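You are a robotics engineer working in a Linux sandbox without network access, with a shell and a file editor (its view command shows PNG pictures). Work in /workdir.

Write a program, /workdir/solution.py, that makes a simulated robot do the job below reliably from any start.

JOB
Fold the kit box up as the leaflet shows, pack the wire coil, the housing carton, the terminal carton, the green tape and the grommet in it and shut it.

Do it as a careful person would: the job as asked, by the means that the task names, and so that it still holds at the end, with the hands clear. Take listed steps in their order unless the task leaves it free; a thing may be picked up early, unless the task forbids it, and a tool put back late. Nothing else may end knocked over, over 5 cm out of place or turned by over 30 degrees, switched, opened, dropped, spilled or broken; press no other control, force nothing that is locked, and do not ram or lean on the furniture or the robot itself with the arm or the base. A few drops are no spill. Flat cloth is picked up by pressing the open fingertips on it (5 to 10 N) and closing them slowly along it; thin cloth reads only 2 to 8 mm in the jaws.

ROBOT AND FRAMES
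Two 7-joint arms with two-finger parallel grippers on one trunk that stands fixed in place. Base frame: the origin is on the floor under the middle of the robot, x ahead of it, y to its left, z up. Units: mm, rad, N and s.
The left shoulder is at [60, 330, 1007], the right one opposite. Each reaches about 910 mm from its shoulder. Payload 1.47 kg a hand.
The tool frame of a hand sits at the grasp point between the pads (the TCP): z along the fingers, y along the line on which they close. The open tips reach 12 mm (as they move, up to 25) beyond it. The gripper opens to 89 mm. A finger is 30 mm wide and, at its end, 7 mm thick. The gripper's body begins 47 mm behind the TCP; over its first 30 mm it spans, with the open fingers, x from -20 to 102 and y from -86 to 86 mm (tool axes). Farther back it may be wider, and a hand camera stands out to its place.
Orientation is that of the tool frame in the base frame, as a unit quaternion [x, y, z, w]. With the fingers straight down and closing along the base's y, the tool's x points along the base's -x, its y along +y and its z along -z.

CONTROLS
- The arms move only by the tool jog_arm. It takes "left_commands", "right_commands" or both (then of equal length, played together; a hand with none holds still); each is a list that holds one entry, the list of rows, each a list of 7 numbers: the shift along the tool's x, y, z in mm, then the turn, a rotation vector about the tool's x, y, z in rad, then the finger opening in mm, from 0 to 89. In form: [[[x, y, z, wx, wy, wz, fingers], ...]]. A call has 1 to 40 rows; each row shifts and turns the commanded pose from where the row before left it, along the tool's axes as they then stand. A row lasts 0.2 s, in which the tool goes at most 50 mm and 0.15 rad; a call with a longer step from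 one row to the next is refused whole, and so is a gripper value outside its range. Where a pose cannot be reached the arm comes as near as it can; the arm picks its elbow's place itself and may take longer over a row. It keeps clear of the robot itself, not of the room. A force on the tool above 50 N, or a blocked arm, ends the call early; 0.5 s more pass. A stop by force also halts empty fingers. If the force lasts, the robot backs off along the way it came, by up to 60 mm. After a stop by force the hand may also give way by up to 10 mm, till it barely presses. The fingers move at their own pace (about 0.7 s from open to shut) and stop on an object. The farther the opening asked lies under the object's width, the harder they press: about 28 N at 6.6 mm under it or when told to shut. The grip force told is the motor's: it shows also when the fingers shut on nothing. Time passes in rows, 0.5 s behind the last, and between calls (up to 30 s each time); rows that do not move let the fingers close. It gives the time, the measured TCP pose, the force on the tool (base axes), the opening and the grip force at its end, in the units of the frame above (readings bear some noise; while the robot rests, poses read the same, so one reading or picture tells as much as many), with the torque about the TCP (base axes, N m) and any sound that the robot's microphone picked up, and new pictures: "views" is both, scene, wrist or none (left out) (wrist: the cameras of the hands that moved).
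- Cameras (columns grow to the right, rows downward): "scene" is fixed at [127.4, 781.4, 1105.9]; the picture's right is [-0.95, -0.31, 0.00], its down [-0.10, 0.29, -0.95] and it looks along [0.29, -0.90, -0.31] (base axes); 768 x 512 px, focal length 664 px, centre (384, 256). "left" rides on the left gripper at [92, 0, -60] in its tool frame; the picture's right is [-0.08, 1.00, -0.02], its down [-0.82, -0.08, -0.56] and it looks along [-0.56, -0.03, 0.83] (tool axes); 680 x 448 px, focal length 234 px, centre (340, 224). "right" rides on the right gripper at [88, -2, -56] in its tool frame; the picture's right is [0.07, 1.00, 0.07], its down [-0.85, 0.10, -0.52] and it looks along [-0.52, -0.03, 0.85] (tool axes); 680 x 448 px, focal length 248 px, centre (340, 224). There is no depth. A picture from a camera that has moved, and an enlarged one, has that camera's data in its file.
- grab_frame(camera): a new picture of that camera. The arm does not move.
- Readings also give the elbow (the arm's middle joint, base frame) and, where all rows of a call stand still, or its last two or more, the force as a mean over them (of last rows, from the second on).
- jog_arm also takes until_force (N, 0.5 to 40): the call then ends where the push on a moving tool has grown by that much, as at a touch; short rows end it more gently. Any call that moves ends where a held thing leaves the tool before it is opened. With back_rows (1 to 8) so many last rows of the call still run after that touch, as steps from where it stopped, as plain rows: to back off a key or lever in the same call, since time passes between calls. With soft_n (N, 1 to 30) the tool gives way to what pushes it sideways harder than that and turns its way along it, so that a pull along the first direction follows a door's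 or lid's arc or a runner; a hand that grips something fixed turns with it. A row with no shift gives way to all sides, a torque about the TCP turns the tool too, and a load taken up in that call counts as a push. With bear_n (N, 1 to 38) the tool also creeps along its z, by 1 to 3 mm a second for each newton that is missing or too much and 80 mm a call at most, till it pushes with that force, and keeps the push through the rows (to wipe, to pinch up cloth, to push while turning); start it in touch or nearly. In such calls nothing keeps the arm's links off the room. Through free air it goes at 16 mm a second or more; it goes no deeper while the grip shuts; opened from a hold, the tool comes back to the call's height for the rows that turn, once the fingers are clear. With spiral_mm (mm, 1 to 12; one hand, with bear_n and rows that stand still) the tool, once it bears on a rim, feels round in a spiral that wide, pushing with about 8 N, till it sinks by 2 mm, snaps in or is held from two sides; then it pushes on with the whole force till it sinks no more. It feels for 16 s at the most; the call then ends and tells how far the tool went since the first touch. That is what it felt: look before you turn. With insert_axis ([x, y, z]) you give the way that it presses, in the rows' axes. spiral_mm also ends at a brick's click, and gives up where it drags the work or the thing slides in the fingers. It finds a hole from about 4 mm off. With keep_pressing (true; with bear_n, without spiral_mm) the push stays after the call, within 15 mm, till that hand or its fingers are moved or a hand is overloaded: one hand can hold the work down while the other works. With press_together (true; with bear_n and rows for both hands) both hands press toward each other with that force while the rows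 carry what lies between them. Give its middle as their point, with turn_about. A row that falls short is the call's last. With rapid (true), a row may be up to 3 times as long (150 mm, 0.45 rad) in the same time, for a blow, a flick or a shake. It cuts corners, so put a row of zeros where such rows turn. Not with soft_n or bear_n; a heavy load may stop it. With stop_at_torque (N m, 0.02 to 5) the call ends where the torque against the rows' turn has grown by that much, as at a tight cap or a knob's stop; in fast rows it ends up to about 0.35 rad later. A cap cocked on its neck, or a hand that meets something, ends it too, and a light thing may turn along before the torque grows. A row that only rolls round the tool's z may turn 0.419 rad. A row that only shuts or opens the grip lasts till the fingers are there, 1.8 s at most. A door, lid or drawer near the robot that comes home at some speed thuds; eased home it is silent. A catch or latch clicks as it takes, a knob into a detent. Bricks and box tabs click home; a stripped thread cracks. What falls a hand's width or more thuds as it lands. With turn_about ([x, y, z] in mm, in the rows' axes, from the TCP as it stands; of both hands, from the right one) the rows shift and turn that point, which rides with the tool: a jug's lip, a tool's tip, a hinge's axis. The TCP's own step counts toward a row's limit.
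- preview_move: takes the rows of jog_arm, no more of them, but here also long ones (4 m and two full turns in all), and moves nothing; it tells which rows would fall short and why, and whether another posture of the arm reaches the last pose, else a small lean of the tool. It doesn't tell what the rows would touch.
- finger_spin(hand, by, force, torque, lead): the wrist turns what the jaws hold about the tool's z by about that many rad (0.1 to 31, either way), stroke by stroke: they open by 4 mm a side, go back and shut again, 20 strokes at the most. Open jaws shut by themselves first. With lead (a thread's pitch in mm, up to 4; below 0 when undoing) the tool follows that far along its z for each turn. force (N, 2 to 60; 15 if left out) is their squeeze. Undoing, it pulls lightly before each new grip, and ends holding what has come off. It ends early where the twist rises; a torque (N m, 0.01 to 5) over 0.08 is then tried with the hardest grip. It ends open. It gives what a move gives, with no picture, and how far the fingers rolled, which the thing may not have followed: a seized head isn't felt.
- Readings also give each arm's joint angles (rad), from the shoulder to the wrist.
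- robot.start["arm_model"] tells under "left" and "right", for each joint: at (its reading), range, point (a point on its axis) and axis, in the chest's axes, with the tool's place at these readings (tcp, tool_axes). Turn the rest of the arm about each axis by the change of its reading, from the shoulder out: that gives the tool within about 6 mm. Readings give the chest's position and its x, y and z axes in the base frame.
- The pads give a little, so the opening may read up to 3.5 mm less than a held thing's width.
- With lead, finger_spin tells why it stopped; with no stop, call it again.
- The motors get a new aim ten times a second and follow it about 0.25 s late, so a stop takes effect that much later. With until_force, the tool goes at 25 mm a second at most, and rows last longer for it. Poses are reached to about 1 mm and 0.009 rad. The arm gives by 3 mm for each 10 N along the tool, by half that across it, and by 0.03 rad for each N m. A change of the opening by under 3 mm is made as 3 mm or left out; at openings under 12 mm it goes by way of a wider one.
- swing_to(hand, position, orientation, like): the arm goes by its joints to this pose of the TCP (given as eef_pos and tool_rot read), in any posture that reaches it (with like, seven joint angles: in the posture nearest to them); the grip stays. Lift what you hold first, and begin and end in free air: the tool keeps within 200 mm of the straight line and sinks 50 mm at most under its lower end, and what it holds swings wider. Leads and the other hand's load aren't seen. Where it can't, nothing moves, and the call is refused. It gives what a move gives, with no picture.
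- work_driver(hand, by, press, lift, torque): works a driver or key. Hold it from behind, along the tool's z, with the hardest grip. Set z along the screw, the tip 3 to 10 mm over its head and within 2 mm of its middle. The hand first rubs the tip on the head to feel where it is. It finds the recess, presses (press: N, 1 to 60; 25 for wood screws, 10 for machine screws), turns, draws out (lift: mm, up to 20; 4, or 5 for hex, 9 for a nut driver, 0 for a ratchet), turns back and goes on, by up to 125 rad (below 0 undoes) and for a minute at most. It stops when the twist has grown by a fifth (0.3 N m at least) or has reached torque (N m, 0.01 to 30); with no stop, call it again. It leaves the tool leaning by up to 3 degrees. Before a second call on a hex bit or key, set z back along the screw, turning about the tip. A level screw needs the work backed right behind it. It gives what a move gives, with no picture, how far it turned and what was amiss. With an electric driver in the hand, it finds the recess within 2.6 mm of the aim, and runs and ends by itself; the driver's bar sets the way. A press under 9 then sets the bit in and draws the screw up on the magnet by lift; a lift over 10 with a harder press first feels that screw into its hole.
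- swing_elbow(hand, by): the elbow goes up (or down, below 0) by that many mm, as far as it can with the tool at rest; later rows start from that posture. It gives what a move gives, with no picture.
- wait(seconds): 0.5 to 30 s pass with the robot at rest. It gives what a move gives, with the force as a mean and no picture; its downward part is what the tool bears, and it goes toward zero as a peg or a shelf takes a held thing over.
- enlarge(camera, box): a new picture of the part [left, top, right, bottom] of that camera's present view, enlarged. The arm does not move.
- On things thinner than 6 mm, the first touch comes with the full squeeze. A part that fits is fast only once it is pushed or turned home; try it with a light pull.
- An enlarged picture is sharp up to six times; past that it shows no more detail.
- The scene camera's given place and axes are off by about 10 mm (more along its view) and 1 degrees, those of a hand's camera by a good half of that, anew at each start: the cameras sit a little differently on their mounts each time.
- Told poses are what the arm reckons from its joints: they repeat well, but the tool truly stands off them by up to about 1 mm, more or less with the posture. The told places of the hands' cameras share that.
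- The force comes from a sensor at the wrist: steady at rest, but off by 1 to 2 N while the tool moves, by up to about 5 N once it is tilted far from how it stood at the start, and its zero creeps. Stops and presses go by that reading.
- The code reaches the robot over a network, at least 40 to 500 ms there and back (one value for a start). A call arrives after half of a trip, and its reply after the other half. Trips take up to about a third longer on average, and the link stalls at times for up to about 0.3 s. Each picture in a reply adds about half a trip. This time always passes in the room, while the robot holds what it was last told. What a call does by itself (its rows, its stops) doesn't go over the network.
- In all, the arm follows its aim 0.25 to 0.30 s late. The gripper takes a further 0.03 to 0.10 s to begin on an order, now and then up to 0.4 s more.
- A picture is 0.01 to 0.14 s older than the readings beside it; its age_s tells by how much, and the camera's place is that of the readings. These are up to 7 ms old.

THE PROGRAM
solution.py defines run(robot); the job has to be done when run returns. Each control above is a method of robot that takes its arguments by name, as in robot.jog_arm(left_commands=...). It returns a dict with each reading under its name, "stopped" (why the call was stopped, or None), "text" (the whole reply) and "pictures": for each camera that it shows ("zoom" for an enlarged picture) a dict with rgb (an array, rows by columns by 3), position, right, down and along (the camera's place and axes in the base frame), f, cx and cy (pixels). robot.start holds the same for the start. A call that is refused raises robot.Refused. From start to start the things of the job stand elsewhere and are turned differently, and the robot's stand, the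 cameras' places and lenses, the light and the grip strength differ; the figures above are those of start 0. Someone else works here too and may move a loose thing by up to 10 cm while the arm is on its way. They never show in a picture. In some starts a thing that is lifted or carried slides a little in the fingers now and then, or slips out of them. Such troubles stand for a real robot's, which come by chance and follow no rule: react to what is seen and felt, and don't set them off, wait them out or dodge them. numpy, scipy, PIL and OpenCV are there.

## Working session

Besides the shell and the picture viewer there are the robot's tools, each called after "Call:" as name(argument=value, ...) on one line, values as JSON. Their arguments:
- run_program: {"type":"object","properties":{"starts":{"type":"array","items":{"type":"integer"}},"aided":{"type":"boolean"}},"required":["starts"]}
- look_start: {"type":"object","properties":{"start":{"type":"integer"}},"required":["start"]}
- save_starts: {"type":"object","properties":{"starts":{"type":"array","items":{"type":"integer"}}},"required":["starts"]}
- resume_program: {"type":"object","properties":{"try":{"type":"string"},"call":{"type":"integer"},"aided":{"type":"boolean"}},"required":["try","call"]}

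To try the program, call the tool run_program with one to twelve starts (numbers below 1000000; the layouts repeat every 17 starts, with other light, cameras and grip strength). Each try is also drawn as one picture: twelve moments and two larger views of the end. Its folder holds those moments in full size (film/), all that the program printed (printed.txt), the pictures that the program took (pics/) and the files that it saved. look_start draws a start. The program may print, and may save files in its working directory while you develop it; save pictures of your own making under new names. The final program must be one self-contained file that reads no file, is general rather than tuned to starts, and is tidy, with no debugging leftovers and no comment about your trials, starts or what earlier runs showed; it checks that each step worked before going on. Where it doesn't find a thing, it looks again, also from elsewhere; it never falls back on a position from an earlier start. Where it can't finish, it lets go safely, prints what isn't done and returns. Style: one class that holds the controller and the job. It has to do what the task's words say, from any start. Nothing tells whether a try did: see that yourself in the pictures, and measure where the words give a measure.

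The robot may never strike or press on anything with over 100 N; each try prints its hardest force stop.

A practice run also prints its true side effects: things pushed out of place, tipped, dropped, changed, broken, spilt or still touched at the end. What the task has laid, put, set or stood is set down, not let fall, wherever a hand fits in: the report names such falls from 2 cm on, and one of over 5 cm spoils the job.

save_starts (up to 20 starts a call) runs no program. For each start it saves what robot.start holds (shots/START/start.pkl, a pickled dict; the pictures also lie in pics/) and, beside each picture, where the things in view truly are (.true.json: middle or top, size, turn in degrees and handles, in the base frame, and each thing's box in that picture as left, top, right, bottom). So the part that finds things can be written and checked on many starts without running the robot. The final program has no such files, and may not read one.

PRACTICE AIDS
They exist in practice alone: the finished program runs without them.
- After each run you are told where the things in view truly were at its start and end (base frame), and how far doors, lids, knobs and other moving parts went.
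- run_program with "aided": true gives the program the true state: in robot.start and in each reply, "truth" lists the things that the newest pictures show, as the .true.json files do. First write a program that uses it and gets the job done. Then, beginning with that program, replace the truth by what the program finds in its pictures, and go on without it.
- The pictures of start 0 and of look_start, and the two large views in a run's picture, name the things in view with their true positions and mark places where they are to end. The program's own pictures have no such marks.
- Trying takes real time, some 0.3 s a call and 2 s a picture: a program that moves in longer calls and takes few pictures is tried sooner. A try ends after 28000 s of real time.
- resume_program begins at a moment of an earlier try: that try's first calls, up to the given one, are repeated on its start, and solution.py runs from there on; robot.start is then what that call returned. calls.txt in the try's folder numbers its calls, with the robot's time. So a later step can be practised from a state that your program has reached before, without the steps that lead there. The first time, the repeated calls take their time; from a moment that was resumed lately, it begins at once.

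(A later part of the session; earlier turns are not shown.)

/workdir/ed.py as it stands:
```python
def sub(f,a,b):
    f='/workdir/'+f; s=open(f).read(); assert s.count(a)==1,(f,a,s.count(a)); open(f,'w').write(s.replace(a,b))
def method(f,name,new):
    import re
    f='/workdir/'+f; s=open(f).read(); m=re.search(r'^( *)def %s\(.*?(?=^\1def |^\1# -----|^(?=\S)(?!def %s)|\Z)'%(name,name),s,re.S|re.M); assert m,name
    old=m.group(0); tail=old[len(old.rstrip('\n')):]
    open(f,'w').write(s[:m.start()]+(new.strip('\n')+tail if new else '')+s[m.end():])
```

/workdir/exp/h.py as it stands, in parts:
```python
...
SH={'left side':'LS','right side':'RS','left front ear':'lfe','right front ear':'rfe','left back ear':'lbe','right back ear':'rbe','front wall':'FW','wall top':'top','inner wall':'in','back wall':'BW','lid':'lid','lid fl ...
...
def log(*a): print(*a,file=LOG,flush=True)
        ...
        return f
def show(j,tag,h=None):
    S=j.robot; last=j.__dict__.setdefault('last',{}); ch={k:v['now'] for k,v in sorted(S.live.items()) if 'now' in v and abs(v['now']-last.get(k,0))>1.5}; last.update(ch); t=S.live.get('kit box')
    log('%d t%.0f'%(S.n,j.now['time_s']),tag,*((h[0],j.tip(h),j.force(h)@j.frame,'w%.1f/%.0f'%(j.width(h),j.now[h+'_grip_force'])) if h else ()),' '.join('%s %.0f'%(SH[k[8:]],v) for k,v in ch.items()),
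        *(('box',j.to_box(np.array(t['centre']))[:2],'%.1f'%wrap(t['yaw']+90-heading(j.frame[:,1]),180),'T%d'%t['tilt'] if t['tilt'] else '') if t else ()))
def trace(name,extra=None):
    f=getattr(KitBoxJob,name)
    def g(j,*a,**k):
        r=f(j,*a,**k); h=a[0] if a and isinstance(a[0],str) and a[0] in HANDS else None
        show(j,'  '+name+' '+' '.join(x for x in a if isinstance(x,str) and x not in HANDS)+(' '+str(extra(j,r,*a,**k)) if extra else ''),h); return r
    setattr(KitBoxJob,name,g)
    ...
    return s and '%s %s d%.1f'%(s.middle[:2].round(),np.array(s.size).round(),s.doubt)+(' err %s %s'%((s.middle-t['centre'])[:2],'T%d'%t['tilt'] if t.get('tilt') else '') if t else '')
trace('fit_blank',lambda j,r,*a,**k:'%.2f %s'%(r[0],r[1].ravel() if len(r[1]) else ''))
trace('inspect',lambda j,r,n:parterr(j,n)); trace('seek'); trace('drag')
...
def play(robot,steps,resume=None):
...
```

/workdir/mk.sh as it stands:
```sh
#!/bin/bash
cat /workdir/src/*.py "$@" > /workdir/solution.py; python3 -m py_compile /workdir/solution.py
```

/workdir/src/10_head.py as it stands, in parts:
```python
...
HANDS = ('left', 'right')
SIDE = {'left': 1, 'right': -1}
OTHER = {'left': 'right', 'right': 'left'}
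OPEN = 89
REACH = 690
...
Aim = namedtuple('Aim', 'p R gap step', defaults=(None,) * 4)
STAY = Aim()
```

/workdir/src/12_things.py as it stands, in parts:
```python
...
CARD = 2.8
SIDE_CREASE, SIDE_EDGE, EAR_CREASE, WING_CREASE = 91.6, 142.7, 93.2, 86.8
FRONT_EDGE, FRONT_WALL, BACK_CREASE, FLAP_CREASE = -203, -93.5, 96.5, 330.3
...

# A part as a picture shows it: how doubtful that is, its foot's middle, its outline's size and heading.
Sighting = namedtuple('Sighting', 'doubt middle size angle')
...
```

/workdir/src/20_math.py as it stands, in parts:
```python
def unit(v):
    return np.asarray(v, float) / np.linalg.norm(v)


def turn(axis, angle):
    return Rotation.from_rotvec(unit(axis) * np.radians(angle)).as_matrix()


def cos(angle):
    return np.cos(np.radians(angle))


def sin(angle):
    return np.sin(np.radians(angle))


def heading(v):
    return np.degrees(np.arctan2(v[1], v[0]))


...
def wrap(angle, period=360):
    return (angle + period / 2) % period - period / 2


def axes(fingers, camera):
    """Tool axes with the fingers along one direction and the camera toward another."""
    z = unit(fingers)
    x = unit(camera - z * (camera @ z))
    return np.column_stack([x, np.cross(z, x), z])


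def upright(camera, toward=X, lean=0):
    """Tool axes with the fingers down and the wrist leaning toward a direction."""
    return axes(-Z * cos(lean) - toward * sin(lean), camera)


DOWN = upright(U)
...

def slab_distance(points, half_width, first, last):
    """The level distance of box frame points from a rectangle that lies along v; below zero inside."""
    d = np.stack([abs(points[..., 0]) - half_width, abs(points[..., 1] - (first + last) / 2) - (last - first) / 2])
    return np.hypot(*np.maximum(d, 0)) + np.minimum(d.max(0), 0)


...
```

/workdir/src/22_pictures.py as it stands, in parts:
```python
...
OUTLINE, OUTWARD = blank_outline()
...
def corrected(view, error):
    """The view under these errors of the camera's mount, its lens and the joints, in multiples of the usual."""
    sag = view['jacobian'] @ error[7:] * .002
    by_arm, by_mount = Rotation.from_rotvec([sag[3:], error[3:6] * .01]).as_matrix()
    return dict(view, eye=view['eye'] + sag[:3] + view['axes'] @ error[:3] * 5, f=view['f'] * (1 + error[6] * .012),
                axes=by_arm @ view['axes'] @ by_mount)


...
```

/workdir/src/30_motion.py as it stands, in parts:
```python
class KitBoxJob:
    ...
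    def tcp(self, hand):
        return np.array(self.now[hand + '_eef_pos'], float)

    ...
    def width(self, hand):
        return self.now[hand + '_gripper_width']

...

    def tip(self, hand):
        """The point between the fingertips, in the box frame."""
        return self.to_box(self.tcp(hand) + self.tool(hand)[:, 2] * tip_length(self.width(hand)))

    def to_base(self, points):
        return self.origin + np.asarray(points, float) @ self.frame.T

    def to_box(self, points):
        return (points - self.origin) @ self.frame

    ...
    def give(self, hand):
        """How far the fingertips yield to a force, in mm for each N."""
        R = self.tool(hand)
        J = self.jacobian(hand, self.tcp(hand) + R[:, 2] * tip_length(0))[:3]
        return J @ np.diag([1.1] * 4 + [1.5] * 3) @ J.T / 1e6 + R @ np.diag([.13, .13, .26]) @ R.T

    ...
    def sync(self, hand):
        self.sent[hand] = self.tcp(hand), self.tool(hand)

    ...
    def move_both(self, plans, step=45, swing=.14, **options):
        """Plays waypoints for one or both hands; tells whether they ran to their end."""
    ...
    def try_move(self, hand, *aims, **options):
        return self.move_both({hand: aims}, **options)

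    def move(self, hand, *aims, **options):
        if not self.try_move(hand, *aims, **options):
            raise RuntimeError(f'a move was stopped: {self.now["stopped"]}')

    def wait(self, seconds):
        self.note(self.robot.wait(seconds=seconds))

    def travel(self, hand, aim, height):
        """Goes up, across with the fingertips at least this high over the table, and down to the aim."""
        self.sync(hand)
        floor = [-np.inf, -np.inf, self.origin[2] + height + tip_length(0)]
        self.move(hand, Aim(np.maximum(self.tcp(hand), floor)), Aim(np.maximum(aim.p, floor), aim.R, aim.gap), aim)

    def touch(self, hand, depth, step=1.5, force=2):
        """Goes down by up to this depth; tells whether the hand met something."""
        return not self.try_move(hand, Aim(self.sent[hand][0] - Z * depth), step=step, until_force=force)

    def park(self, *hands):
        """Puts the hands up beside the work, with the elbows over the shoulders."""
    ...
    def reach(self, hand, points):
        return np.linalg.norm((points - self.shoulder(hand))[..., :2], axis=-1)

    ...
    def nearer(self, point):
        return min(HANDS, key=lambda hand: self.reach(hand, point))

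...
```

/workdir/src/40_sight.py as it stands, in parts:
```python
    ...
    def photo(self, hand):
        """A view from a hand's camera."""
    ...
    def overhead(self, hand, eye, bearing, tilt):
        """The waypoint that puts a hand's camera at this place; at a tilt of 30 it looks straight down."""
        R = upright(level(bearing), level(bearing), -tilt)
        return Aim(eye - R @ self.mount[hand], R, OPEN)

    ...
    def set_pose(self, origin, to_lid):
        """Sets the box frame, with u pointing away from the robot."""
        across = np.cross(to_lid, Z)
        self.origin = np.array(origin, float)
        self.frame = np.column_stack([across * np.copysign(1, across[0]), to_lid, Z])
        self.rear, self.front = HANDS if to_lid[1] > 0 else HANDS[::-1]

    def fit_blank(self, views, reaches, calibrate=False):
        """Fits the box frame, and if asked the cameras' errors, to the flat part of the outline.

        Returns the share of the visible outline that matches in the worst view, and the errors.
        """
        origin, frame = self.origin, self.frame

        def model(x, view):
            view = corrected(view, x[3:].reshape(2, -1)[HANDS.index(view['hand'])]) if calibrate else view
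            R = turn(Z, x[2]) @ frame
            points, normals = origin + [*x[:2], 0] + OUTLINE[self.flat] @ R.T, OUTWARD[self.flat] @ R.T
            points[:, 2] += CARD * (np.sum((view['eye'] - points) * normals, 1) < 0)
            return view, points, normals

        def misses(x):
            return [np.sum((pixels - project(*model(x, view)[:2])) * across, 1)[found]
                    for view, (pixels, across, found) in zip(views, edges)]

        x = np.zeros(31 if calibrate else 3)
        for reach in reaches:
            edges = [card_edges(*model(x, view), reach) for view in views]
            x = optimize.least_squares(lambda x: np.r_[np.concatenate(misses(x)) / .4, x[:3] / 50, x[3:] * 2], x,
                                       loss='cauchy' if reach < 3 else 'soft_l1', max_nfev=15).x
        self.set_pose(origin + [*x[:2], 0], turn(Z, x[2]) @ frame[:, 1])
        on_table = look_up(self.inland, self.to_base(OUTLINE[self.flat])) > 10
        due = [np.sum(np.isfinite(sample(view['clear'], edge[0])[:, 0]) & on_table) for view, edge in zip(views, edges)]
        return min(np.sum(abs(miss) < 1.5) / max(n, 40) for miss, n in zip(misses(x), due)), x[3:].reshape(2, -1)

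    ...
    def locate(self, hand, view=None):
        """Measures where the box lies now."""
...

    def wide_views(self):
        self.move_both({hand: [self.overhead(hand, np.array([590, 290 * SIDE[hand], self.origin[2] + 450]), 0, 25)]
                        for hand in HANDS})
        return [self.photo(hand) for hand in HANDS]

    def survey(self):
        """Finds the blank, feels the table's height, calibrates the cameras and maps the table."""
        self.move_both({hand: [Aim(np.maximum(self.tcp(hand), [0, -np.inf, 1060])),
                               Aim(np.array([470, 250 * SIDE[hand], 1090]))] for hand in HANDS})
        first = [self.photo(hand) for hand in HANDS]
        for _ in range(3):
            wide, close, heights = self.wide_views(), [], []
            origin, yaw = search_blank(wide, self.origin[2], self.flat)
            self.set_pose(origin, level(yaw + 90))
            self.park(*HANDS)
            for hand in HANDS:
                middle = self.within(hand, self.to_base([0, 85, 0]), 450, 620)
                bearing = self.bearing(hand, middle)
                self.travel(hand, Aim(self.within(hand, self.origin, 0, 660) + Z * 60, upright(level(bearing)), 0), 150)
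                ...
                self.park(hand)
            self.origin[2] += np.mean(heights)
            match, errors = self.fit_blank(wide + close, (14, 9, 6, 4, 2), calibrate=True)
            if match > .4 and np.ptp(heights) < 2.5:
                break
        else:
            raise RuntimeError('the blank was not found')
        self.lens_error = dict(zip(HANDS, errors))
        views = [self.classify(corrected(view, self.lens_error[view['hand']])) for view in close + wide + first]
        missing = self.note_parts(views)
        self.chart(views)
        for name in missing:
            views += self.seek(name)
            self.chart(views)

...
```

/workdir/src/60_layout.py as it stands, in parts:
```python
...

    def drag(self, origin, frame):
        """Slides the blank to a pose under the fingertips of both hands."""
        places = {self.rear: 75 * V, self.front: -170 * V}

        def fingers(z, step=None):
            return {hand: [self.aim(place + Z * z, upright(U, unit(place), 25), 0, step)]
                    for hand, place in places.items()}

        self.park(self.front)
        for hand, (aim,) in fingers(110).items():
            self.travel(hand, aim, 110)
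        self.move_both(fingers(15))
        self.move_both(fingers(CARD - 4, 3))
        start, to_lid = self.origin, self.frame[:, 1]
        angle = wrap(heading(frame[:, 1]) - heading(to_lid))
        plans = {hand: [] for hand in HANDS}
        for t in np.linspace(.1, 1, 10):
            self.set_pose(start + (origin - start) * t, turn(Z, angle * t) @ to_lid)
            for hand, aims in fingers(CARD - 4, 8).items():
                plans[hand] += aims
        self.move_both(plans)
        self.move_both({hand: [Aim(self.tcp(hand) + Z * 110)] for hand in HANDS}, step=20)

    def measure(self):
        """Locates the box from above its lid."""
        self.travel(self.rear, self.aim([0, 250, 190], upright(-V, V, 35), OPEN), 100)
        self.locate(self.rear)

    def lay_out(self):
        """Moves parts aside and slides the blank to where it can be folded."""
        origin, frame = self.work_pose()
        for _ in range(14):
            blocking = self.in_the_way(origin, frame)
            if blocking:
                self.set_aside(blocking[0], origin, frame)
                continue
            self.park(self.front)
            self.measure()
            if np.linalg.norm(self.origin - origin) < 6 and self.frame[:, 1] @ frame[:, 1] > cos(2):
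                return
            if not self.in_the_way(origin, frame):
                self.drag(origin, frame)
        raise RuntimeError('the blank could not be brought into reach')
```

```bash
cd /workdir && python3 - <<'E'
from ed import *
sub('src/22_pictures.py','error[7:] * .002','error[7:] * .0007')
sub('src/40_sight.py','''            x = optimize.least_squares(lambda x: np.r_[np.concatenate(misses(x)) / .4, x[:3] / 50, x[3:] * 2], x,
                                       loss='cauchy' if reach < 3 else 'soft_l1', max_nfev=15).x
''','''            x = optimize.least_squares(
                lambda x: np.r_[np.arcsinh(np.concatenate(misses(x)) / .4), x[:3] / 50, x[3:] * 2], x, max_nfev=20).x
''')
method('src/40_sight.py','wide_views','''
    def wide_views(self):
        """Two views from each hand that cover the table."""
        views = []
        for x, y, tilt in ((560, 250, 0), (590, 290, 25)):
            self.move_both({hand: [self.overhead(hand, np.array([x, y * SIDE[hand], 1150 + 1.6 * tilt]), 0, tilt)]
                            for hand in HANDS})
            views += [self.photo(hand) for hand in HANDS]
        return views
''')
sub('src/40_sight.py','''        self.move_both({hand: [Aim(np.maximum(self.tcp(hand), [0, -np.inf, 1060])),
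                               Aim(np.array([470, 250 * SIDE[hand], 1090]))] for hand in HANDS})
        first = [self.photo(hand) for hand in HANDS]
''','''        self.move_both({hand: [Aim(np.maximum(self.tcp(hand), [0, -np.inf, 1060]))] for hand in HANDS})
''')
sub('src/40_sight.py','close + wide + first]','close + wide]')
method('src/60_layout.py','drag','''
    def drag(self, origin, frame):
        """Slides the blank to a pose, with a fingertip on each of its far ears."""
        def fingers(z, step=None):
            plans = {}
            for hand in HANDS:
                side = self.side(hand)
                aim = self.aim(hand, 113 * U + 120 * side + Z * z, upright(U, side, 15), 0, step)
                plans[hand] = [aim._replace(p=aim.p + Z * 15 * abs(aim.R[2, 0]))]
            return plans

        self.park(self.front)
        for hand in (self.rear, self.front):
            self.travel(hand, *fingers(25)[hand], 110)
        self.move_both(fingers(CARD + 3, 10))
        self.move_both(dict.fromkeys(HANDS, [STAY] * 3), bear_n=10)
        start, to_lid = self.origin, self.frame[:, 1]
        angle = wrap(heading(frame[:, 1]) - heading(to_lid))
        plans = {hand: [] for hand in HANDS}
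        for t in np.linspace(0, 1, 8):
            self.set_pose(start + (origin - start) * t, turn(Z, angle * t) @ to_lid)
            for hand, aims in fingers(CARD - 3, 10).items():
                plans[hand] += aims
        self.move_both(plans, bear_n=10)
        self.move_both({hand: [Aim(self.tcp(hand) + Z * 110)] for hand in HANDS}, step=20)
''')
sub('src/60_layout.py','self.aim([0, 250, 190]','self.aim(self.rear, [0, 250, 190]')
sub('src/60_layout.py','< 6 and self.frame[:, 1] @ frame[:, 1] > cos(2)','< 7 and self.frame[:, 1] @ frame[:, 1] > cos(2.5)')
sub('src/30_motion.py','''    def tip(self, hand):''','''    def side(self, hand):
        """The direction along v, in the box frame, toward this hand's own side."""
        return V if hand == self.rear else -V

    def tip(self, hand):''')
E
cat > src/70_folding.py <<'E'

    # ------------------------------------------------------------------ folding

    def press(self, hand, force):
        """Bears on what lies under the fingertips with this box frame force, and keeps doing so."""
        force = self.frame @ force
        axis = self.press_axis[hand] = unit(self.give(hand) @ force)
        self.try_move(hand, *[STAY] * 7, bear_n=float(force @ axis), keep_pressing=True,
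                      insert_axis=[*map(float, axis @ self.sent[hand][1])])

    def release(self, hand):
        """Ends a press."""
        if hand in self.press_axis:
            self.sync(hand)
            away = Aim(self.tcp(hand) - self.press_axis.pop(hand) * 45, gap=self.gap[hand] + 4)
            self.try_move(hand, away, step=10)
            self.sync(hand)

    def pin(self, hand, u, v, sideways=0):
        """Holds the box down by its floor, with the hand leaning to its own side."""
        side = self.side(hand)
        self.travel(hand, self.aim(hand, U * u + side * v + Z * 17, upright(-side, side, 40), 50), 90)
        self.press(hand, U * sideways - Z * 30)

    def stand_by(self, hand):
        """Puts a hand over its own end of the blank, clear of the other."""
        side = self.side(hand)
        self.release(hand)
        self.travel(hand, self.aim(hand, side * 250 + Z * 190, upright(-side, side, 35), OPEN), 100)

    def edge_pose(self, hand, edge, place, load=(0, 0, 0), finger=-1, share=1, yaw=-3.5, roll=5.5, step=None):
        """The waypoint that sets the narrow face of one of the two fingers against an edge of the card.

        The place is counted outward and upward from the edge as it lies flat. As the share goes
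        to zero, the hand shuts and stands up straight.
        """
        local = np.column_stack([edge.out, edge.along, Z])
        tilt = local @ turn(Z, yaw * share) @ turn(X, roll * share) @ turn(Y, -1) @ local.T
        to_finger = edge.along * 29 * finger * share
        tip = edge.point + edge.out * place[0] + Z * place[1] + to_finger + tilt @ (edge.out * 15.5 - to_finger)
        return self.aim(hand, tip, tilt @ upright(edge.camera), 50 * share * (share > .25), step, load)

    def catch_edge(self, hand, edge, push):
        """Pushes one finger's sharp corner against an edge, lifts it and hands it on to the other finger's face.

        Returns the edge where it was felt and the waypoints of the lift, or None if it was not felt.
        """
        def low(place, load=(0, 0, 0), step=None):
            return self.edge_pose(hand, edge, place, load, 1, 1, 3.5, -1, step)

        self.move(hand, low((-20, CARD + 5)))
        if not self.touch(hand, 11):
            return None
        edge = edge._replace(point=edge.point + Z * (self.tip(hand)[2] - CARD - .3))
        lead, depth = [low((-20, CARD + 5)), low((8, CARD + 5)), low((8, 0), Z * 2), low((0, 0), Z * 2 + edge.out)], 0
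        for _ in range(4):
            self.move(hand, *lead, low((depth, 0), edge.out * (push + 1.5) + Z * 3, 4))
            force, lead = self.force(hand) @ self.frame, []
            felt = force @ edge.out - .4 * max(0, force[2])
            depth -= np.clip((push - felt) * .7, -3, 6)
            if felt > push - 4:
                edge, load = edge._replace(point=edge.point + edge.out * depth), edge.out * push - Z
                return edge, [self.edge_pose(hand, edge, place, load, finger, 1, yaw, roll) for place, finger, yaw, roll in
                              (((0, 3), 1, 3.5, 1), ((-.3, 6.5), 1, 3.5, 5.5), ((-.3, 6.5), 1, 0, 5.5), ((-.3, 1), -1, -3.5, 5.5))]
        return None

    def fold_side(self, sign):
        """Folds a side wall so far inward that it springs back to upright."""
        out, length = U * sign, SIDE_EDGE - SIDE_CREASE
        hand = self.front if self.reach(self.front, self.to_base(out * 165)) < REACH - 10 else self.nearer(self.to_base(out * 165))
        holder = OTHER[hand]
        edge = Edge(out * SIDE_EDGE + self.side(holder) * 25, out, self.side(holder), U)
        self.travel(hand, self.aim(hand, edge.point + Z * 20, gap=50), 70)
        self.pin(holder, -35 * sign, 10, 5 * sign)
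        caught = self.catch_edge(hand, edge, 12)
        if not caught:
            return False
        edge, aims = caught

        def against(angle, clear=0):
            normal = out * sin(angle) - Z * cos(angle)
            radial = out * cos(angle) + Z * sin(angle)
            point = (radial * length - Z * 10 if angle < 90 else radial * (length - 10) + Z * CARD / 2) + normal * (CARD / 2 + clear)
            load = normal * np.interp(angle, [130, 140, 150], [4, 10, 19]) * (not clear)
            return self.edge_pose(hand, edge, (point @ out - length, point[2]), load, share=np.interp(angle, [52, 85], [1, 0]))

        for angle in np.arange(14, 53, 7.5):
            place = length * (cos(angle) - 1), length * sin(angle) - np.interp(angle, [17, 52], [5.5, 9])
            aims.append(self.edge_pose(hand, edge, place, out * np.interp(angle, [17, 52], [12, 3]) - Z * np.interp(angle, [17, 35], [2, 1])))
        self.move(hand, *aims, *map(against, np.linspace(60, 149, 10)))
        if np.linalg.norm(self.force(hand)) < 2:
            return False
        self.wait(10)
        self.move(hand, *(against(angle, 5) for angle in (139, 127, 115, 102, 90)), against(90, 25))
        return True

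    def fold_ear(self, hand, sign):
        """Swings an ear of a side wall inward so far that it springs back to square."""
        side, aims = self.side(hand), []
        for angle in np.linspace(-65, 155, 16):
            along = side * cos(angle) - U * sign * sin(angle)
            behind = side * sin(angle) + U * sign * cos(angle)
            finger = max(15 * abs(behind[0]) + 6.5 * abs(behind[1]), 8 * abs(behind[0]) + 13 * abs(behind[1]))
            hinge = U * sign * SIDE_CREASE + side * EAR_CREASE + Z * 21.5
            aims.append(self.aim(hand, hinge + along * 44 + behind * (finger + CARD / 2)))
        self.travel(hand, aims[0], 70)
        self.move(hand, *aims)
        self.wait(2)
        self.move(hand, *aims[:-8:-1], Aim(aims[-7].p + Z * 60))

    def raise_front(self):
        """Lifts the front panel by its edge until the front wall stands and the inner wall hangs over the ears."""
        hand = self.front
        edge = Edge(V * FRONT_EDGE, -V, U, -V)
        self.travel(hand, self.aim(hand, edge.point + Z * 20, upright(-V), 50), 70)
        caught = self.catch_edge(hand, edge, 8)
        if not caught:
            return False
        edge, aims = caught
        for inward, z, push in ((1.3, 9.5, 6), (5.3, 23, 4.5), (12.4, 36, 3.5), (24.3, 49, 3), (40.6, 60, 3)):
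            aims += [self.edge_pose(hand, edge, (-inward, z), -V * push, step=8), STAY]
        for inward, z, share in ((59.4, 70, .5), (79.5, 82, 0), (103, 85.5, 0), (126, 82.5, 0), (140, 74.5, 0), (144.5, 66, 0)):
            aims.append(self.edge_pose(hand, edge, (-inward, z), -V * (1 + share) + Z * 2 * (1 - share), share=share, step=8))
        self.move(hand, *aims)
        return np.linalg.norm(self.force(hand)) > 1.5

    def roll_inner_wall(self):
        """Straddles the front wall and closes the inner wall on it, so that its tabs drop into their slots."""
        hand = self.front

        def straddle(v, z, gap, lean):
            return self.aim(hand, V * v + Z * z - (V * cos(lean) + Z * sin(lean)) * gap / 2, upright(U, -V, lean), gap, 5)

        self.move(hand, *(straddle(-63, 64, gap, 0)._replace(step=None) for gap in (0, 12, 24, 36, 48, 60)), STAY)
        for pose in ((-60, 64, 60, 20), (-56, 60, 58, 20), (-55, 52, 54, 20), (-55, 44, 52, 20), (-58, 35, 48, 20),
                     (-62, 27, 42, 16), (-68, 20, 33, 12), (-63, 8, 36, 0)):
            self.move(hand, straddle(*pose), STAY)
        self.move(hand, *(straddle(gap - 98, 7, gap, 0) for gap in (28, 22, 16, 8, 0)), STAY, STAY)
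        closed = self.width(hand) < 12
        self.try_move(hand, straddle(-80, 14, 30, 0), STAY)
        self.move(hand, self.aim(hand, [0, FRONT_WALL, 64], gap=30), self.aim(hand, [0, FRONT_WALL, 62]), STAY, STAY)
        self.press(hand, -Z * 27)
        self.release(hand)
        return closed

    def pinch_front(self):
        """Holds the box by its front wall."""
        hand = self.front
        self.travel(hand, self.aim(hand, [0, FRONT_WALL, 62], gap=36), 75)
        self.move(hand, STAY, self.aim(hand, [0, FRONT_WALL, 15], gap=36), self.aim(hand, [0, FRONT_WALL, 15]), STAY, STAY)

    def under_lid(self, angle, distance, step=None):
        """The waypoint of a finger on the outside of the lid, which is in line with the back wall at this angle."""
        return self.aim(self.rear, lid_point(angle, 0, distance, -12), upright(-V, V, 45), 0, step)

    def raise_lid(self, top):
        """Tilts the box, slips a finger under the lid and folds it up with the back wall."""
        tilt, pivot, R = turn(U, 15), V * -97, upright(-V, V, 45)
        self.travel(self.rear, self.aim(self.rear, [0, 410, 55], R), 80)
        self.move(self.front, self.aim(self.front, pivot + Z * 12 + tilt @ [0, 3.5, 15], tilt @ DOWN), swing=.05)
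        self.move(self.rear, self.aim(self.rear, [0, 305, 50], R), self.aim(self.rear, [0, 295, 70], R))
        self.move_both({self.front: [self.aim(self.front, [0, FRONT_WALL, 15])],
                        self.rear: [self.aim(self.rear, [0, 285, 85], R, step=4)]}, swing=.05)
        self.move(self.rear, *(self.under_lid(angle, 305) for angle in range(30, top + 1, 10)))
        self.wait(3)
        self.move(self.rear, *(self.under_lid(angle, np.interp(angle, [40, 70], [345, 310])) for angle in range(top - 10, 39, -10)),
                  self.under_lid(32, 400))

    def fold_wing(self, sign, lid):
        """Pinches a wing of the lid, which stands at this angle, and twists it so far that it springs back to square."""
        hand, frame = self.rear, turn(U, lid)

        def pinch(angle, gap=0, back=0, slant=None):
            slant = slant or np.interp(angle, [15, 130], [8, 42])
            across = frame @ (U * sign * cos(angle) + Z * sin(angle))
            away = frame @ V * cos(slant) + across * sin(slant)
            return self.aim(hand, lid_point(lid, sign * WING_CREASE, 301) + across * 29 + away * back, axes(-away, -across), gap)

        self.move(hand, pinch(0, 60, 70))
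        self.move(hand, pinch(0, 60), pinch(0), STAY, STAY)
        self.move(hand, *map(pinch, np.linspace(7.5, 150, 20)))
        self.wait(10)
        self.move(hand, *(pinch(angle, slant=42) for angle in np.linspace(140, 95, 6)), pinch(95, 24, 0, 42), STAY, pinch(95, 24, 90, 42))

    def fold_flap(self, lid):
        """Pinches the lid's flap and tilts it so far that it springs back to a little under square."""
        hand = self.rear

        def pinch(lid, angle, gap=0, back=0):
            along = turn(U, lid + angle) @ V
            return self.aim(hand, lid_point(lid, 0, FLAP_CREASE) + along * (16 + back), axes(-along, U), gap)

        self.move(hand, Aim(self.to_base([0, 420, 240])), pinch(lid, 0, 60, 60))
        self.move(hand, pinch(lid, 0, 60), pinch(lid, 0), STAY, STAY)
        self.move(hand, *(pinch(lid + (3 - lid) * t, 135 * t) for t in np.linspace(0, 1, 14)))
        self.wait(8)
        self.move(hand, *(pinch(3 + 17 * t, 135 - 54 * t) for t in np.linspace(0, 1, 7)), pinch(20, 81, 24), STAY, pinch(20, 81, 24, 70))

    def look(self):
        for hand in sorted(HANDS, key=lambda hand: hand in self.press_axis):
            self.stand_by(hand)
        self.locate(self.rear)

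    def sides(self):
        for sign in (-1, 1):
            self.look()
            if not self.fold_side(sign):
                raise RuntimeError('a side wall did not come up')
            self.flat &= (OUTLINE[:, 0] * sign < 88) | (abs(OUTLINE[:, 1]) > 153)

    def front_ears(self):
        self.look()
        self.pin(self.rear, 0, 50)
        for sign in (1, -1):
            self.fold_ear(self.front, sign)

    def front_wall(self):
        if not self.raise_front():
            raise RuntimeError('the front wall did not come up')
        self.flat &= OUTLINE[:, 1] > 0
        if not self.roll_inner_wall():
            raise RuntimeError('the inner wall did not close')

    def back_ears(self):
        self.look()
        self.pinch_front()
        for sign in (1, -1):
            self.fold_ear(self.rear, sign)

    def back_wall(self):
        self.raise_lid(100)

    def wings(self):
        self.move(self.rear, Aim(self.to_base([0, 400, 220])))
        for sign in (-1, 1):
            self.fold_wing(sign, 33)

    def flap(self):
        self.fold_flap(32)
        self.raise_lid(90)
E
python3 - <<'E'
from ed import *
sub('src/12_things.py','''# A part as a picture''','''# An edge of the blank: a point of it, the directions outward and along it, and that of the lifting hand's camera.
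Edge = namedtuple('Edge', 'point out along camera')
# A part as a picture''')
sub('src/20_math.py','''def slab_distance(''','''def lid_point(angle, u, v, inward=0):
    """Where a point of the flat lid is in the box frame once the back wall has turned by this angle."""
    return V * BACK_CREASE + Z * CARD / 2 + turn(U, angle) @ [u, v - BACK_CREASE, inward]


def slab_distance(''')
s=open('exp/h.py').read()
a=s.index('def show('); b=s.index('def trace(')
s=s[:a]+'''def boxpose(L):
    t=L['kit box']; A=[(0,0)]; C=[t['centre'][:2]]
    for k,a in [('left side',(-91.6,0)),('right side',(91.6,0)),('back wall',(0,96.6)),('front wall',(0,-96.6))]:
        if 'kit box '+k in L: A.append(a); C.append(L['kit box '+k]['pivot'][:2])
    for k in ('lid','lid flap','inner wall'):
        if 'kit box '+k in L:
            c=np.array(L['kit box '+k]['centre'][:2]); A.append((0,(c-C[0])@turn(Z,t['yaw'])[:2,1])); C.append(c)
    A=np.array(A,float); C=np.array(C); a=A-A.mean(0); c=C-C.mean(0)
    yaw=np.degrees(np.arctan2((a[:,0]*c[:,1]-a[:,1]*c[:,0]).sum(),(a*c).sum())) if len(A)>1 else t['yaw']
    return np.array([*(C.mean(0)-turn(Z,yaw)[:2,:2]@A.mean(0)),0]),yaw
def show(j,tag,h=None):
    S=j.robot; last=j.__dict__.setdefault('last',{}); ch={k:v['now'] for k,v in sorted(S.live.items()) if 'now' in v and abs(v['now']-last.get(k,0))>1.5}; last.update(ch); t=S.live.get('kit box'); b=''
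    if t:
        o,yaw=boxpose(S.live); e=np.array([*j.to_box(o)[:2],wrap(yaw+90-heading(j.frame[:,1]),180),t['tilt']])
        if abs(e-last.get('box',9)).max()>.9: last['box']=e; b='box %.1f %.1f %.1f'%tuple(e[:3])+(' T%d'%t['tilt'] if t['tilt'] else '')
    log('%d t%.0f'%(S.n,j.now['time_s']),tag,*((h[0],'(%.1f %.1f %.1f)'%tuple(j.tip(h)),'F(%.1f %.1f %.1f)'%tuple(j.force(h)@j.frame),'w%.1f/%.0f'%(j.width(h),j.now[h+'_grip_force'])) if h else ()),' '.join('%s %.0f'%(SH[k[8:]],v) for k,v in ch.items()),b)
import sys
VERBOSE=set('press release catch_edge fold_side fold_ear raise_front roll_inner_wall pinch_front raise_lid fold_wing fold_flap drag shut'.split())
_note=KitBoxJob.note
def note(j,r):
    _note(j,r); f=sys._getframe(1); h=None
    while f and f.f_code.co_name in('move_both','try_move','move','wait','touch','g'):
        if 'plans' in f.f_locals: h=j.lasthand=list(f.f_locals['plans'])[-1]
        f=f.f_back
    if f.f_code.co_name in VERBOSE: show(j,'    '+f.f_code.co_name,h or j.__dict__.get('lasthand'))
KitBoxJob.note=note
'''+s[b:]
s=s.replace("'%.2f %s'%(r[0],r[1].ravel() if len(r[1]) else '')","'%.2f'%r[0]")
open('exp/h.py','w').write(s)
E
cat > exp/r.py <<'E'
def run(robot):
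    play(robot,['survey','lay_out','sides','front_ears','front_wall','back_ears','back_wall','wings','flap'])
E
./mk.sh exp/h.py exp/r.py
```

```text
(no output)
```

```bash
cd /workdir && python3 - <<'E'
from ed import *
sub('src/70_folding.py','self.side(holder) * 25, out, self.side(holder), U)','self.side(holder) * (10 + 15 * sign), out, self.side(holder) * sign, U)')
sub('src/70_folding.py','- CARD - .3','- CARD - .8')
sub('src/70_folding.py','low((8, CARD + 5)), low((8, 0), Z * 2)','low((5, CARD + 5)), STAY, low((5, 0), Z * 2)')
E
./mk.sh exp/h.py exp/r.py
```

```text
(no output)
```

Call:
run_program(starts=[19,25,30,6], aided=true)

```text
start 19: the program ran to its end; ended at 217 s after 91 calls; force stops 0; side effects: kit box is still touched; kit box left side is still touched; picture: runs/052_start19/film.png
truly, at the start (base frame, mm): kit box middle [533.0, -202.0, 735.0], turned -17.0 degrees; wire coil middle [719.0, -567.0, 742.0]; kit box inside top [533.0, -201.0, 737.0], turned -17.0 degrees; housing carton middle [651.0, 191.0, 749.0], turned 66.0 degrees; terminal carton middle [534.0, -542.0, 747.0], turned 20.0 degrees; green tape middle [436.0, -467.0, 743.0], turned 23.0 degrees; grommet middle [432.0, 13.0, 748.0], turned -151.0 degrees; kit box left back ear middle [456.0, -52.0, 735.0], turned to 0.0 degrees (shut 90.0, open 0.0); kit box left lid wing middle [500.0, 61.0, 735.0], turned to 0.0 degrees (shut 90.0, open 0.0); kit box back wall middle [568.0, -85.0, 735.0], turned to -0.0 degrees (shut 90.0, open 0.0); kit box lid middle [602.0, 27.0, 735.0], turned to 0.0 degrees (shut 90.0, open 0.0); kit box left side middle [420.0, -168.0, 735.0], turned to 0.0 degrees (shut 90.0, open 0.0); kit box lid flap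 middle [634.0, 135.0, 735.0], turned to 0.0 degrees (shut 90.0, open 0.0); kit box right lid wing middle [705.0, -1.0, 735.0], turned to 0.0 degrees (shut 90.0, open 0.0); kit box right back ear middle [680.0, -119.0, 735.0], turned to 0.0 degrees (shut 90.0, open 0.0); kit box inner wall middle [481.0, -374.0, 735.0], turned to 0.0 degrees (shut 90.0, open 0.0)
truly, at the end (base frame, mm): kit box middle [506.0, -103.0, 735.0], turned -4.0 degrees; wire coil middle [719.0, -567.0, 742.0]; kit box inside top [506.0, -101.0, 737.0], turned -4.0 degrees; housing carton middle [720.0, 255.0, 749.0], turned 66.0 degrees; green tape middle [436.0, -467.0, 743.0], turned 23.0 degrees; grommet middle [491.0, 330.0, 748.0], turned -151.0 degrees; kit box left side middle [424.0, -97.0, 759.0], turned to 111.1 degrees (shut 90.0, open 0.0); kit box right side middle [622.0, -112.0, 735.0], turned to 0.0 degrees (shut 90.0, open 0.0); kit box back wall middle [514.0, 19.0, 735.0], turned to 0.0 degrees (shut 90.0, open 0.0); kit box left front ear middle [411.0, -219.0, 760.0], turned to -6.7 degrees (shut 90.0, open 0.0); kit box left back ear middle [429.0, 24.0, 760.0], turned to -6.7 degrees (shut 90.0, open 0.0); kit box right back ear middle [631.0, 10.0, 735.0], turned to 0.0 degrees (shut 90.0, open 0.0); kit box front wall middle [497.0, -225.0, 735.0], turned to 0.0 degrees (shut 90.0, open 0.0); kit box wall top middle [495.0, -254.0, 735.0], turned to 0.0 degrees (shut 90.0, open 0.0); kit box inner wall middle [493.0, -282.0, 735.0], turned to 0.0 degrees (shut 90.0, open 0.0); kit box lid middle [523.0, 136.0, 735.0], turned to -0.0 degrees (shut 90.0, open 0.0)
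truly, parts that move: kit box left back ear turns from 90 (shut) to 0 (open) degrees: 0 at the start, -19.4 to 0 on the way, -6.7 at the end; kit box left lid wing turns from 90 (shut) to 0 (open) degrees: 0 at the start, 0 to 0 on the way, 0 at the end; kit box back wall turns from 90 (shut) to 0 (open) degrees: -0 at the start, -0 to 0.2 on the way, 0 at the end; kit box lid turns from 90 (shut) to 0 (open) degrees: 0 at the start, -0.2 to 0 on the way, -0 at the end; kit box left side turns from 90 (shut) to 0 (open) degrees: 0 at the start, 0 to 143.2 on the way, 111.1 at the end; kit box lid flap turns from 90 (shut) to 0 (open) degrees: 0 at the start, 0 to 0 on the way, 0 at the end; kit box right lid wing turns from 90 (shut) to 0 (open) degrees: 0 at the start, 0 to 0 on the way, 0 at the end; kit box right back ear turns from 90 (shut) to 0 (open) degrees: 0 at the start, 0 to 0 on the way, 0 at the end
FAILED 91 RuntimeError('a move was stopped: stopped in row 3 (right hand): the held thing left the tool; the commanded pose is now the measured one') ['sides', 'fold_side', 'move']
survey:32 lay_out:78 elbow -367

start 25: the program ran to its end; ended at 157 s after 70 calls; force stops 0; side effects: kit box is still touched; kit box left side is still touched; picture: runs/052_start25/film.png
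truly, at the start (base frame, mm): kit box middle [621.0, 25.0, 740.0], turned 50.0 degrees; wire coil middle [732.0, -230.0, 748.0]; kit box inside top [619.0, 26.0, 742.0], turned 50.0 degrees; housing carton middle [656.0, 462.0, 753.0], turned -53.0 degrees; terminal carton middle [494.0, 496.0, 752.0], turned 165.0 degrees; green tape middle [592.0, -418.0, 748.0], turned -101.0 degrees; grommet middle [584.0, -265.0, 753.0], turned -11.0 degrees; kit box lid middle [438.0, 180.0, 740.0], turned to -0.0 degrees (shut 90.0, open 0.0); kit box left lid wing middle [366.0, 100.0, 740.0], turned to 0.0 degrees (shut 90.0, open 0.0); kit box back wall middle [528.0, 104.0, 740.0], turned to -0.0 degrees (shut 90.0, open 0.0); kit box lid flap middle [353.0, 252.0, 740.0], turned to 0.0 degrees (shut 90.0, open 0.0); kit box right lid wing middle [505.0, 263.0, 740.0], turned to 0.0 degrees (shut 90.0, open 0.0); kit box left back ear middle [452.0, 14.0, 740.0], turned to 0.0 degrees (shut 90.0, open 0.0); kit box right back ear middle [604.0, 193.0, 740.0], turned to 0.0 degrees (shut 90.0, open 0.0); kit box left side middle [545.0, -65.0, 740.0], turned to 0.0 degrees (shut 90.0, open 0.0); kit box right side middle [697.0, 114.0, 740.0], turned to 0.0 degrees (shut 90.0, open 0.0)
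truly, at the end (base frame, mm): kit box middle [522.0, 41.0, 740.0], turned 7.0 degrees; wire coil middle [732.0, -230.0, 748.0]; kit box inside top [521.0, 42.0, 742.0], turned 7.0 degrees; housing carton middle [656.0, 462.0, 753.0], turned -53.0 degrees; terminal carton middle [494.0, 496.0, 752.0], turned 165.0 degrees; kit box left side middle [447.0, 32.0, 760.0], turned to 131.2 degrees (shut 90.0, open 0.0); kit box right side middle [638.0, 55.0, 741.0], turned to 0.0 degrees (shut 90.0, open 0.0); kit box back wall middle [507.0, 162.0, 740.0], turned to 0.0 degrees (shut 90.0, open 0.0); kit box left back ear middle [433.0, 153.0, 760.0], turned to -0.7 degrees (shut 90.0, open 0.0); kit box left front ear middle [462.0, -90.0, 760.0], turned to -0.7 degrees (shut 90.0, open 0.0); kit box right back ear middle [623.0, 175.0, 741.0], turned to 0.0 degrees (shut 90.0, open 0.0); kit box front wall middle [536.0, -81.0, 741.0], turned to 0.1 degrees (shut 90.0, open 0.0); kit box wall top middle [539.0, -109.0, 741.0], turned to 0.0 degrees (shut 90.0, open 0.0); kit box inner wall middle [543.0, -138.0, 741.0], turned to 0.0 degrees (shut 90.0, open 0.0); kit box lid middle [493.0, 278.0, 740.0], turned to -0.0 degrees (shut 90.0, open 0.0); kit box right lid wing middle [599.0, 294.0, 741.0], turned to 0.0 degrees (shut 90.0, open 0.0)
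truly, parts that move: kit box lid turns from 90 (shut) to 0 (open) degrees: -0 at the start, -0 to -0 on the way, -0 at the end; kit box left lid wing turns from 90 (shut) to 0 (open) degrees: 0 at the start, 0 to 0 on the way, -0 at the end; kit box back wall turns from 90 (shut) to 0 (open) degrees: -0 at the start, -0 to -0 on the way, 0 at the end; kit box lid flap turns from 90 (shut) to 0 (open) degrees: 0 at the start, 0 to 0 on the way, 0 at the end; kit box right lid wing turns from 90 (shut) to 0 (open) degrees: 0 at the start, 0 to 0 on the way, 0 at the end; kit box left back ear turns from 90 (shut) to 0 (open) degrees: 0 at the start, -0.7 to 0.4 on the way, -0.7 at the end; kit box right back ear turns from 90 (shut) to 0 (open) degrees: 0 at the start, 0 to 0 on the way, 0 at the end; kit box left side turns from 90 (shut) to 0 (open) degrees: 0 at the start, -0.4 to 131.7 on the way, 131.2 at the end
FAILED 70 RuntimeError('a move was stopped: stopped in row 20 (right hand): the held thing left the tool; the commanded pose is now the measured one') ['sides', 'fold_side', 'move']
survey:33 lay_out:59 elbow -491

start 30: the program ran to its end; ended at 197 s after 93 calls; force stops 0; side effects: kit box is still touched; kit box right side is still touched; picture: runs/052_start30/film.png
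truly, at the start (base frame, mm): kit box middle [619.0, 151.0, 746.0], turned 174.0 degrees; wire coil middle [726.0, -273.0, 753.0]; kit box inside top [619.0, 150.0, 747.0], turned 174.0 degrees; housing carton middle [430.0, 286.0, 759.0], turned -70.0 degrees; terminal carton middle [598.0, 488.0, 757.0], turned -14.0 degrees; green tape middle [662.0, -431.0, 753.0], turned 104.0 degrees; grommet middle [540.0, -267.0, 758.0], turned -113.0 degrees; kit box right lid wing middle [487.0, -79.0, 746.0], turned to 0.0 degrees (shut 90.0, open 0.0); kit box lid flap middle [582.0, -198.0, 746.0], turned to 0.0 degrees (shut 90.0, open 0.0); kit box right side middle [503.0, 164.0, 746.0], turned to 0.0 degrees (shut 90.0, open 0.0); kit box lid middle [594.0, -87.0, 746.0], turned to 0.0 degrees (shut 90.0, open 0.0); kit box right front ear middle [516.0, 286.0, 746.0], turned to -0.0 degrees (shut 90.0, open 0.0); kit box right back ear middle [490.0, 43.0, 746.0], turned to 0.0 degrees (shut 90.0, open 0.0); kit box front wall middle [632.0, 273.0, 746.0], turned to -0.0 degrees (shut 90.0, open 0.0); kit box back wall middle [607.0, 30.0, 746.0], turned to -0.0 degrees (shut 90.0, open 0.0); kit box left lid wing middle [700.0, -101.0, 746.0], turned to 0.0 degrees (shut 90.0, open 0.0)
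truly, at the end (base frame, mm): kit box middle [505.0, 111.0, 746.0], turned 176.0 degrees; wire coil middle [726.0, -273.0, 753.0]; kit box inside top [505.0, 109.0, 747.0], turned 176.0 degrees; housing carton middle [444.0, 415.0, 759.0], turned -70.0 degrees; terminal carton middle [598.0, 488.0, 757.0], turned -14.0 degrees; grommet middle [535.0, -320.0, 758.0], turned -114.0 degrees; kit box right side middle [422.0, 116.0, 770.0], turned to 109.0 degrees (shut 90.0, open 0.0); kit box left side middle [622.0, 104.0, 746.0], turned to 0.0 degrees (shut 90.0, open 0.0); kit box back wall middle [498.0, -11.0, 746.0], turned to 0.0 degrees (shut 90.0, open 0.0); kit box right front ear middle [428.0, 238.0, 771.0], turned to -5.4 degrees (shut 90.0, open 0.0); kit box right back ear middle [412.0, -5.0, 771.0], turned to -5.3 degrees (shut 90.0, open 0.0); kit box left back ear middle [615.0, -18.0, 746.0], turned to 0.0 degrees (shut 90.0, open 0.0); kit box front wall middle [513.0, 233.0, 746.0], turned to 0.0 degrees (shut 90.0, open 0.0); kit box left front ear middle [630.0, 226.0, 746.0], turned to 0.0 degrees (shut 90.0, open 0.0); kit box wall top middle [515.0, 262.0, 746.0], turned to 0.1 degrees (shut 90.0, open 0.0); kit box inner wall middle [517.0, 290.0, 746.0], turned to 0.0 degrees (shut 90.0, open 0.0)
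truly, parts that move: kit box right lid wing turns from 90 (shut) to 0 (open) degrees: 0 at the start, 0 to 0 on the way, 0 at the end; kit box lid flap turns from 90 (shut) to 0 (open) degrees: 0 at the start, 0 to 0 on the way, 0 at the end; kit box right side turns from 90 (shut) to 0 (open) degrees: 0 at the start, 0 to 142.3 on the way, 109 at the end; kit box lid turns from 90 (shut) to 0 (open) degrees: 0 at the start, -0.3 to 0 on the way, -0 at the end; kit box right front ear turns from 90 (shut) to 0 (open) degrees: -0 at the start, -17.3 to -0 on the way, -5.4 at the end; kit box right back ear turns from 90 (shut) to 0 (open) degrees: 0 at the start, -17.3 to 0 on the way, -5.3 at the end; kit box front wall turns from 90 (shut) to 0 (open) degrees: -0 at the start, -0 to -0 on the way, 0 at the end; kit box back wall turns from 90 (shut) to 0 (open) degrees: -0 at the start, -0 to 0.2 on the way, 0 at the end
FAILED 93 RuntimeError('a move was stopped: stopped in row 3 (left hand): the held thing left the tool; the commanded pose is now the measured one') ['sides', 'fold_side', 'move']
survey:33 lay_out:80 elbow -417

start 6: the program ran to its end; ended at 146 s after 69 calls; force stops 0; side effects: kit box is still touched; kit box left side is still touched; picture: runs/052_start6/film.png
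truly, at the start (base frame, mm): kit box middle [480.0, -121.0, 743.0], turned -10.0 degrees; wire coil middle [689.0, -198.0, 750.0]; kit box inside top [480.0, -120.0, 744.0], turned -10.0 degrees; housing carton middle [555.0, 378.0, 756.0], turned 58.0 degrees; terminal carton middle [589.0, -448.0, 755.0], turned 42.0 degrees; green tape middle [369.0, -362.0, 750.0], turned 28.0 degrees; grommet middle [632.0, 497.0, 754.0], turned 156.0 degrees; kit box front wall middle [458.0, -242.0, 743.0], turned to -0.0 degrees (shut 90.0, open 0.0); kit box left front ear middle [343.0, -221.0, 743.0], turned to -0.0 degrees (shut 90.0, open 0.0); kit box wall top middle [453.0, -270.0, 743.0], turned to -0.0 degrees (shut 90.0, open 0.0); kit box inner wall middle [448.0, -298.0, 743.0], turned to 0.0 degrees (shut 90.0, open 0.0); kit box left side middle [364.0, -100.0, 743.0], turned to 0.0 degrees (shut 90.0, open 0.0); kit box left lid wing middle [418.0, 137.0, 743.0], turned to 0.0 degrees (shut 90.0, open 0.0); kit box left back ear middle [386.0, 19.0, 743.0], turned to 0.0 degrees (shut 90.0, open 0.0); kit box right front ear middle [573.0, -263.0, 743.0], turned to -0.0 degrees (shut 90.0, open 0.0); kit box right side middle [595.0, -142.0, 743.0], turned to 0.0 degrees (shut 90.0, open 0.0)
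truly, at the end (base frame, mm): kit box middle [462.0, -96.0, 743.0], turned 2.0 degrees; wire coil middle [689.0, -198.0, 750.0]; kit box inside top [462.0, -94.0, 744.0], turned 2.0 degrees; housing carton middle [555.0, 378.0, 756.0], turned 58.0 degrees; terminal carton middle [589.0, -448.0, 755.0], turned 42.0 degrees; green tape middle [369.0, -362.0, 750.0], turned 28.0 degrees; grommet middle [632.0, 497.0, 754.0], turned 156.0 degrees; kit box left side middle [380.0, -99.0, 767.0], turned to 112.3 degrees (shut 90.0, open 0.0); kit box right side middle [579.0, -92.0, 743.0], turned to 0.0 degrees (shut 90.0, open 0.0); kit box back wall middle [457.0, 26.0, 743.0], turned to 0.0 degrees (shut 90.0, open 0.0); kit box left front ear middle [380.0, -221.0, 768.0], turned to -9.8 degrees (shut 90.0, open 0.0); kit box left back ear middle [371.0, 22.0, 768.0], turned to -9.8 degrees (shut 90.0, open 0.0); kit box right back ear middle [574.0, 30.0, 743.0], turned to 0.0 degrees (shut 90.0, open 0.0); kit box front wall middle [466.0, -218.0, 743.0], turned to 0.0 degrees (shut 90.0, open 0.0); kit box right front ear middle [583.0, -214.0, 743.0], turned to 0.0 degrees (shut 90.0, open 0.0); kit box wall top middle [467.0, -247.0, 743.0], turned to 0.0 degrees (shut 90.0, open 0.0)
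truly, parts that move: kit box front wall turns from 90 (shut) to 0 (open) degrees: -0 at the start, -0 to -0 on the way, 0 at the end; kit box left front ear turns from 90 (shut) to 0 (open) degrees: -0 at the start, -23.9 to -0 on the way, -9.8 at the end; kit box wall top turns from 90 (shut) to 0 (open) degrees: -0 at the start, -0 to -0 on the way, 0 at the end; kit box inner wall turns from 90 (shut) to 0 (open) degrees: 0 at the start, 0 to 0 on the way, 0 at the end; kit box left side turns from 90 (shut) to 0 (open) degrees: 0 at the start, 0 to 144.8 on the way, 112.3 at the end; kit box left lid wing turns from 90 (shut) to 0 (open) degrees: 0 at the start, 0 to 0 on the way, 0 at the end; kit box left back ear turns from 90 (shut) to 0 (open) degrees: 0 at the start, -23.9 to 0 on the way, -9.8 at the end; kit box right front ear turns from 90 (shut) to 0 (open) degrees: -0 at the start, -0 to -0 on the way, 0 at the end
FAILED 69 RuntimeError('a move was stopped: stopped in row 3 (right hand): the held thing left the tool; the commanded pose is now the measured one') ['sides', 'fold_side', 'move']
survey:33 lay_out:56 elbow -416
```

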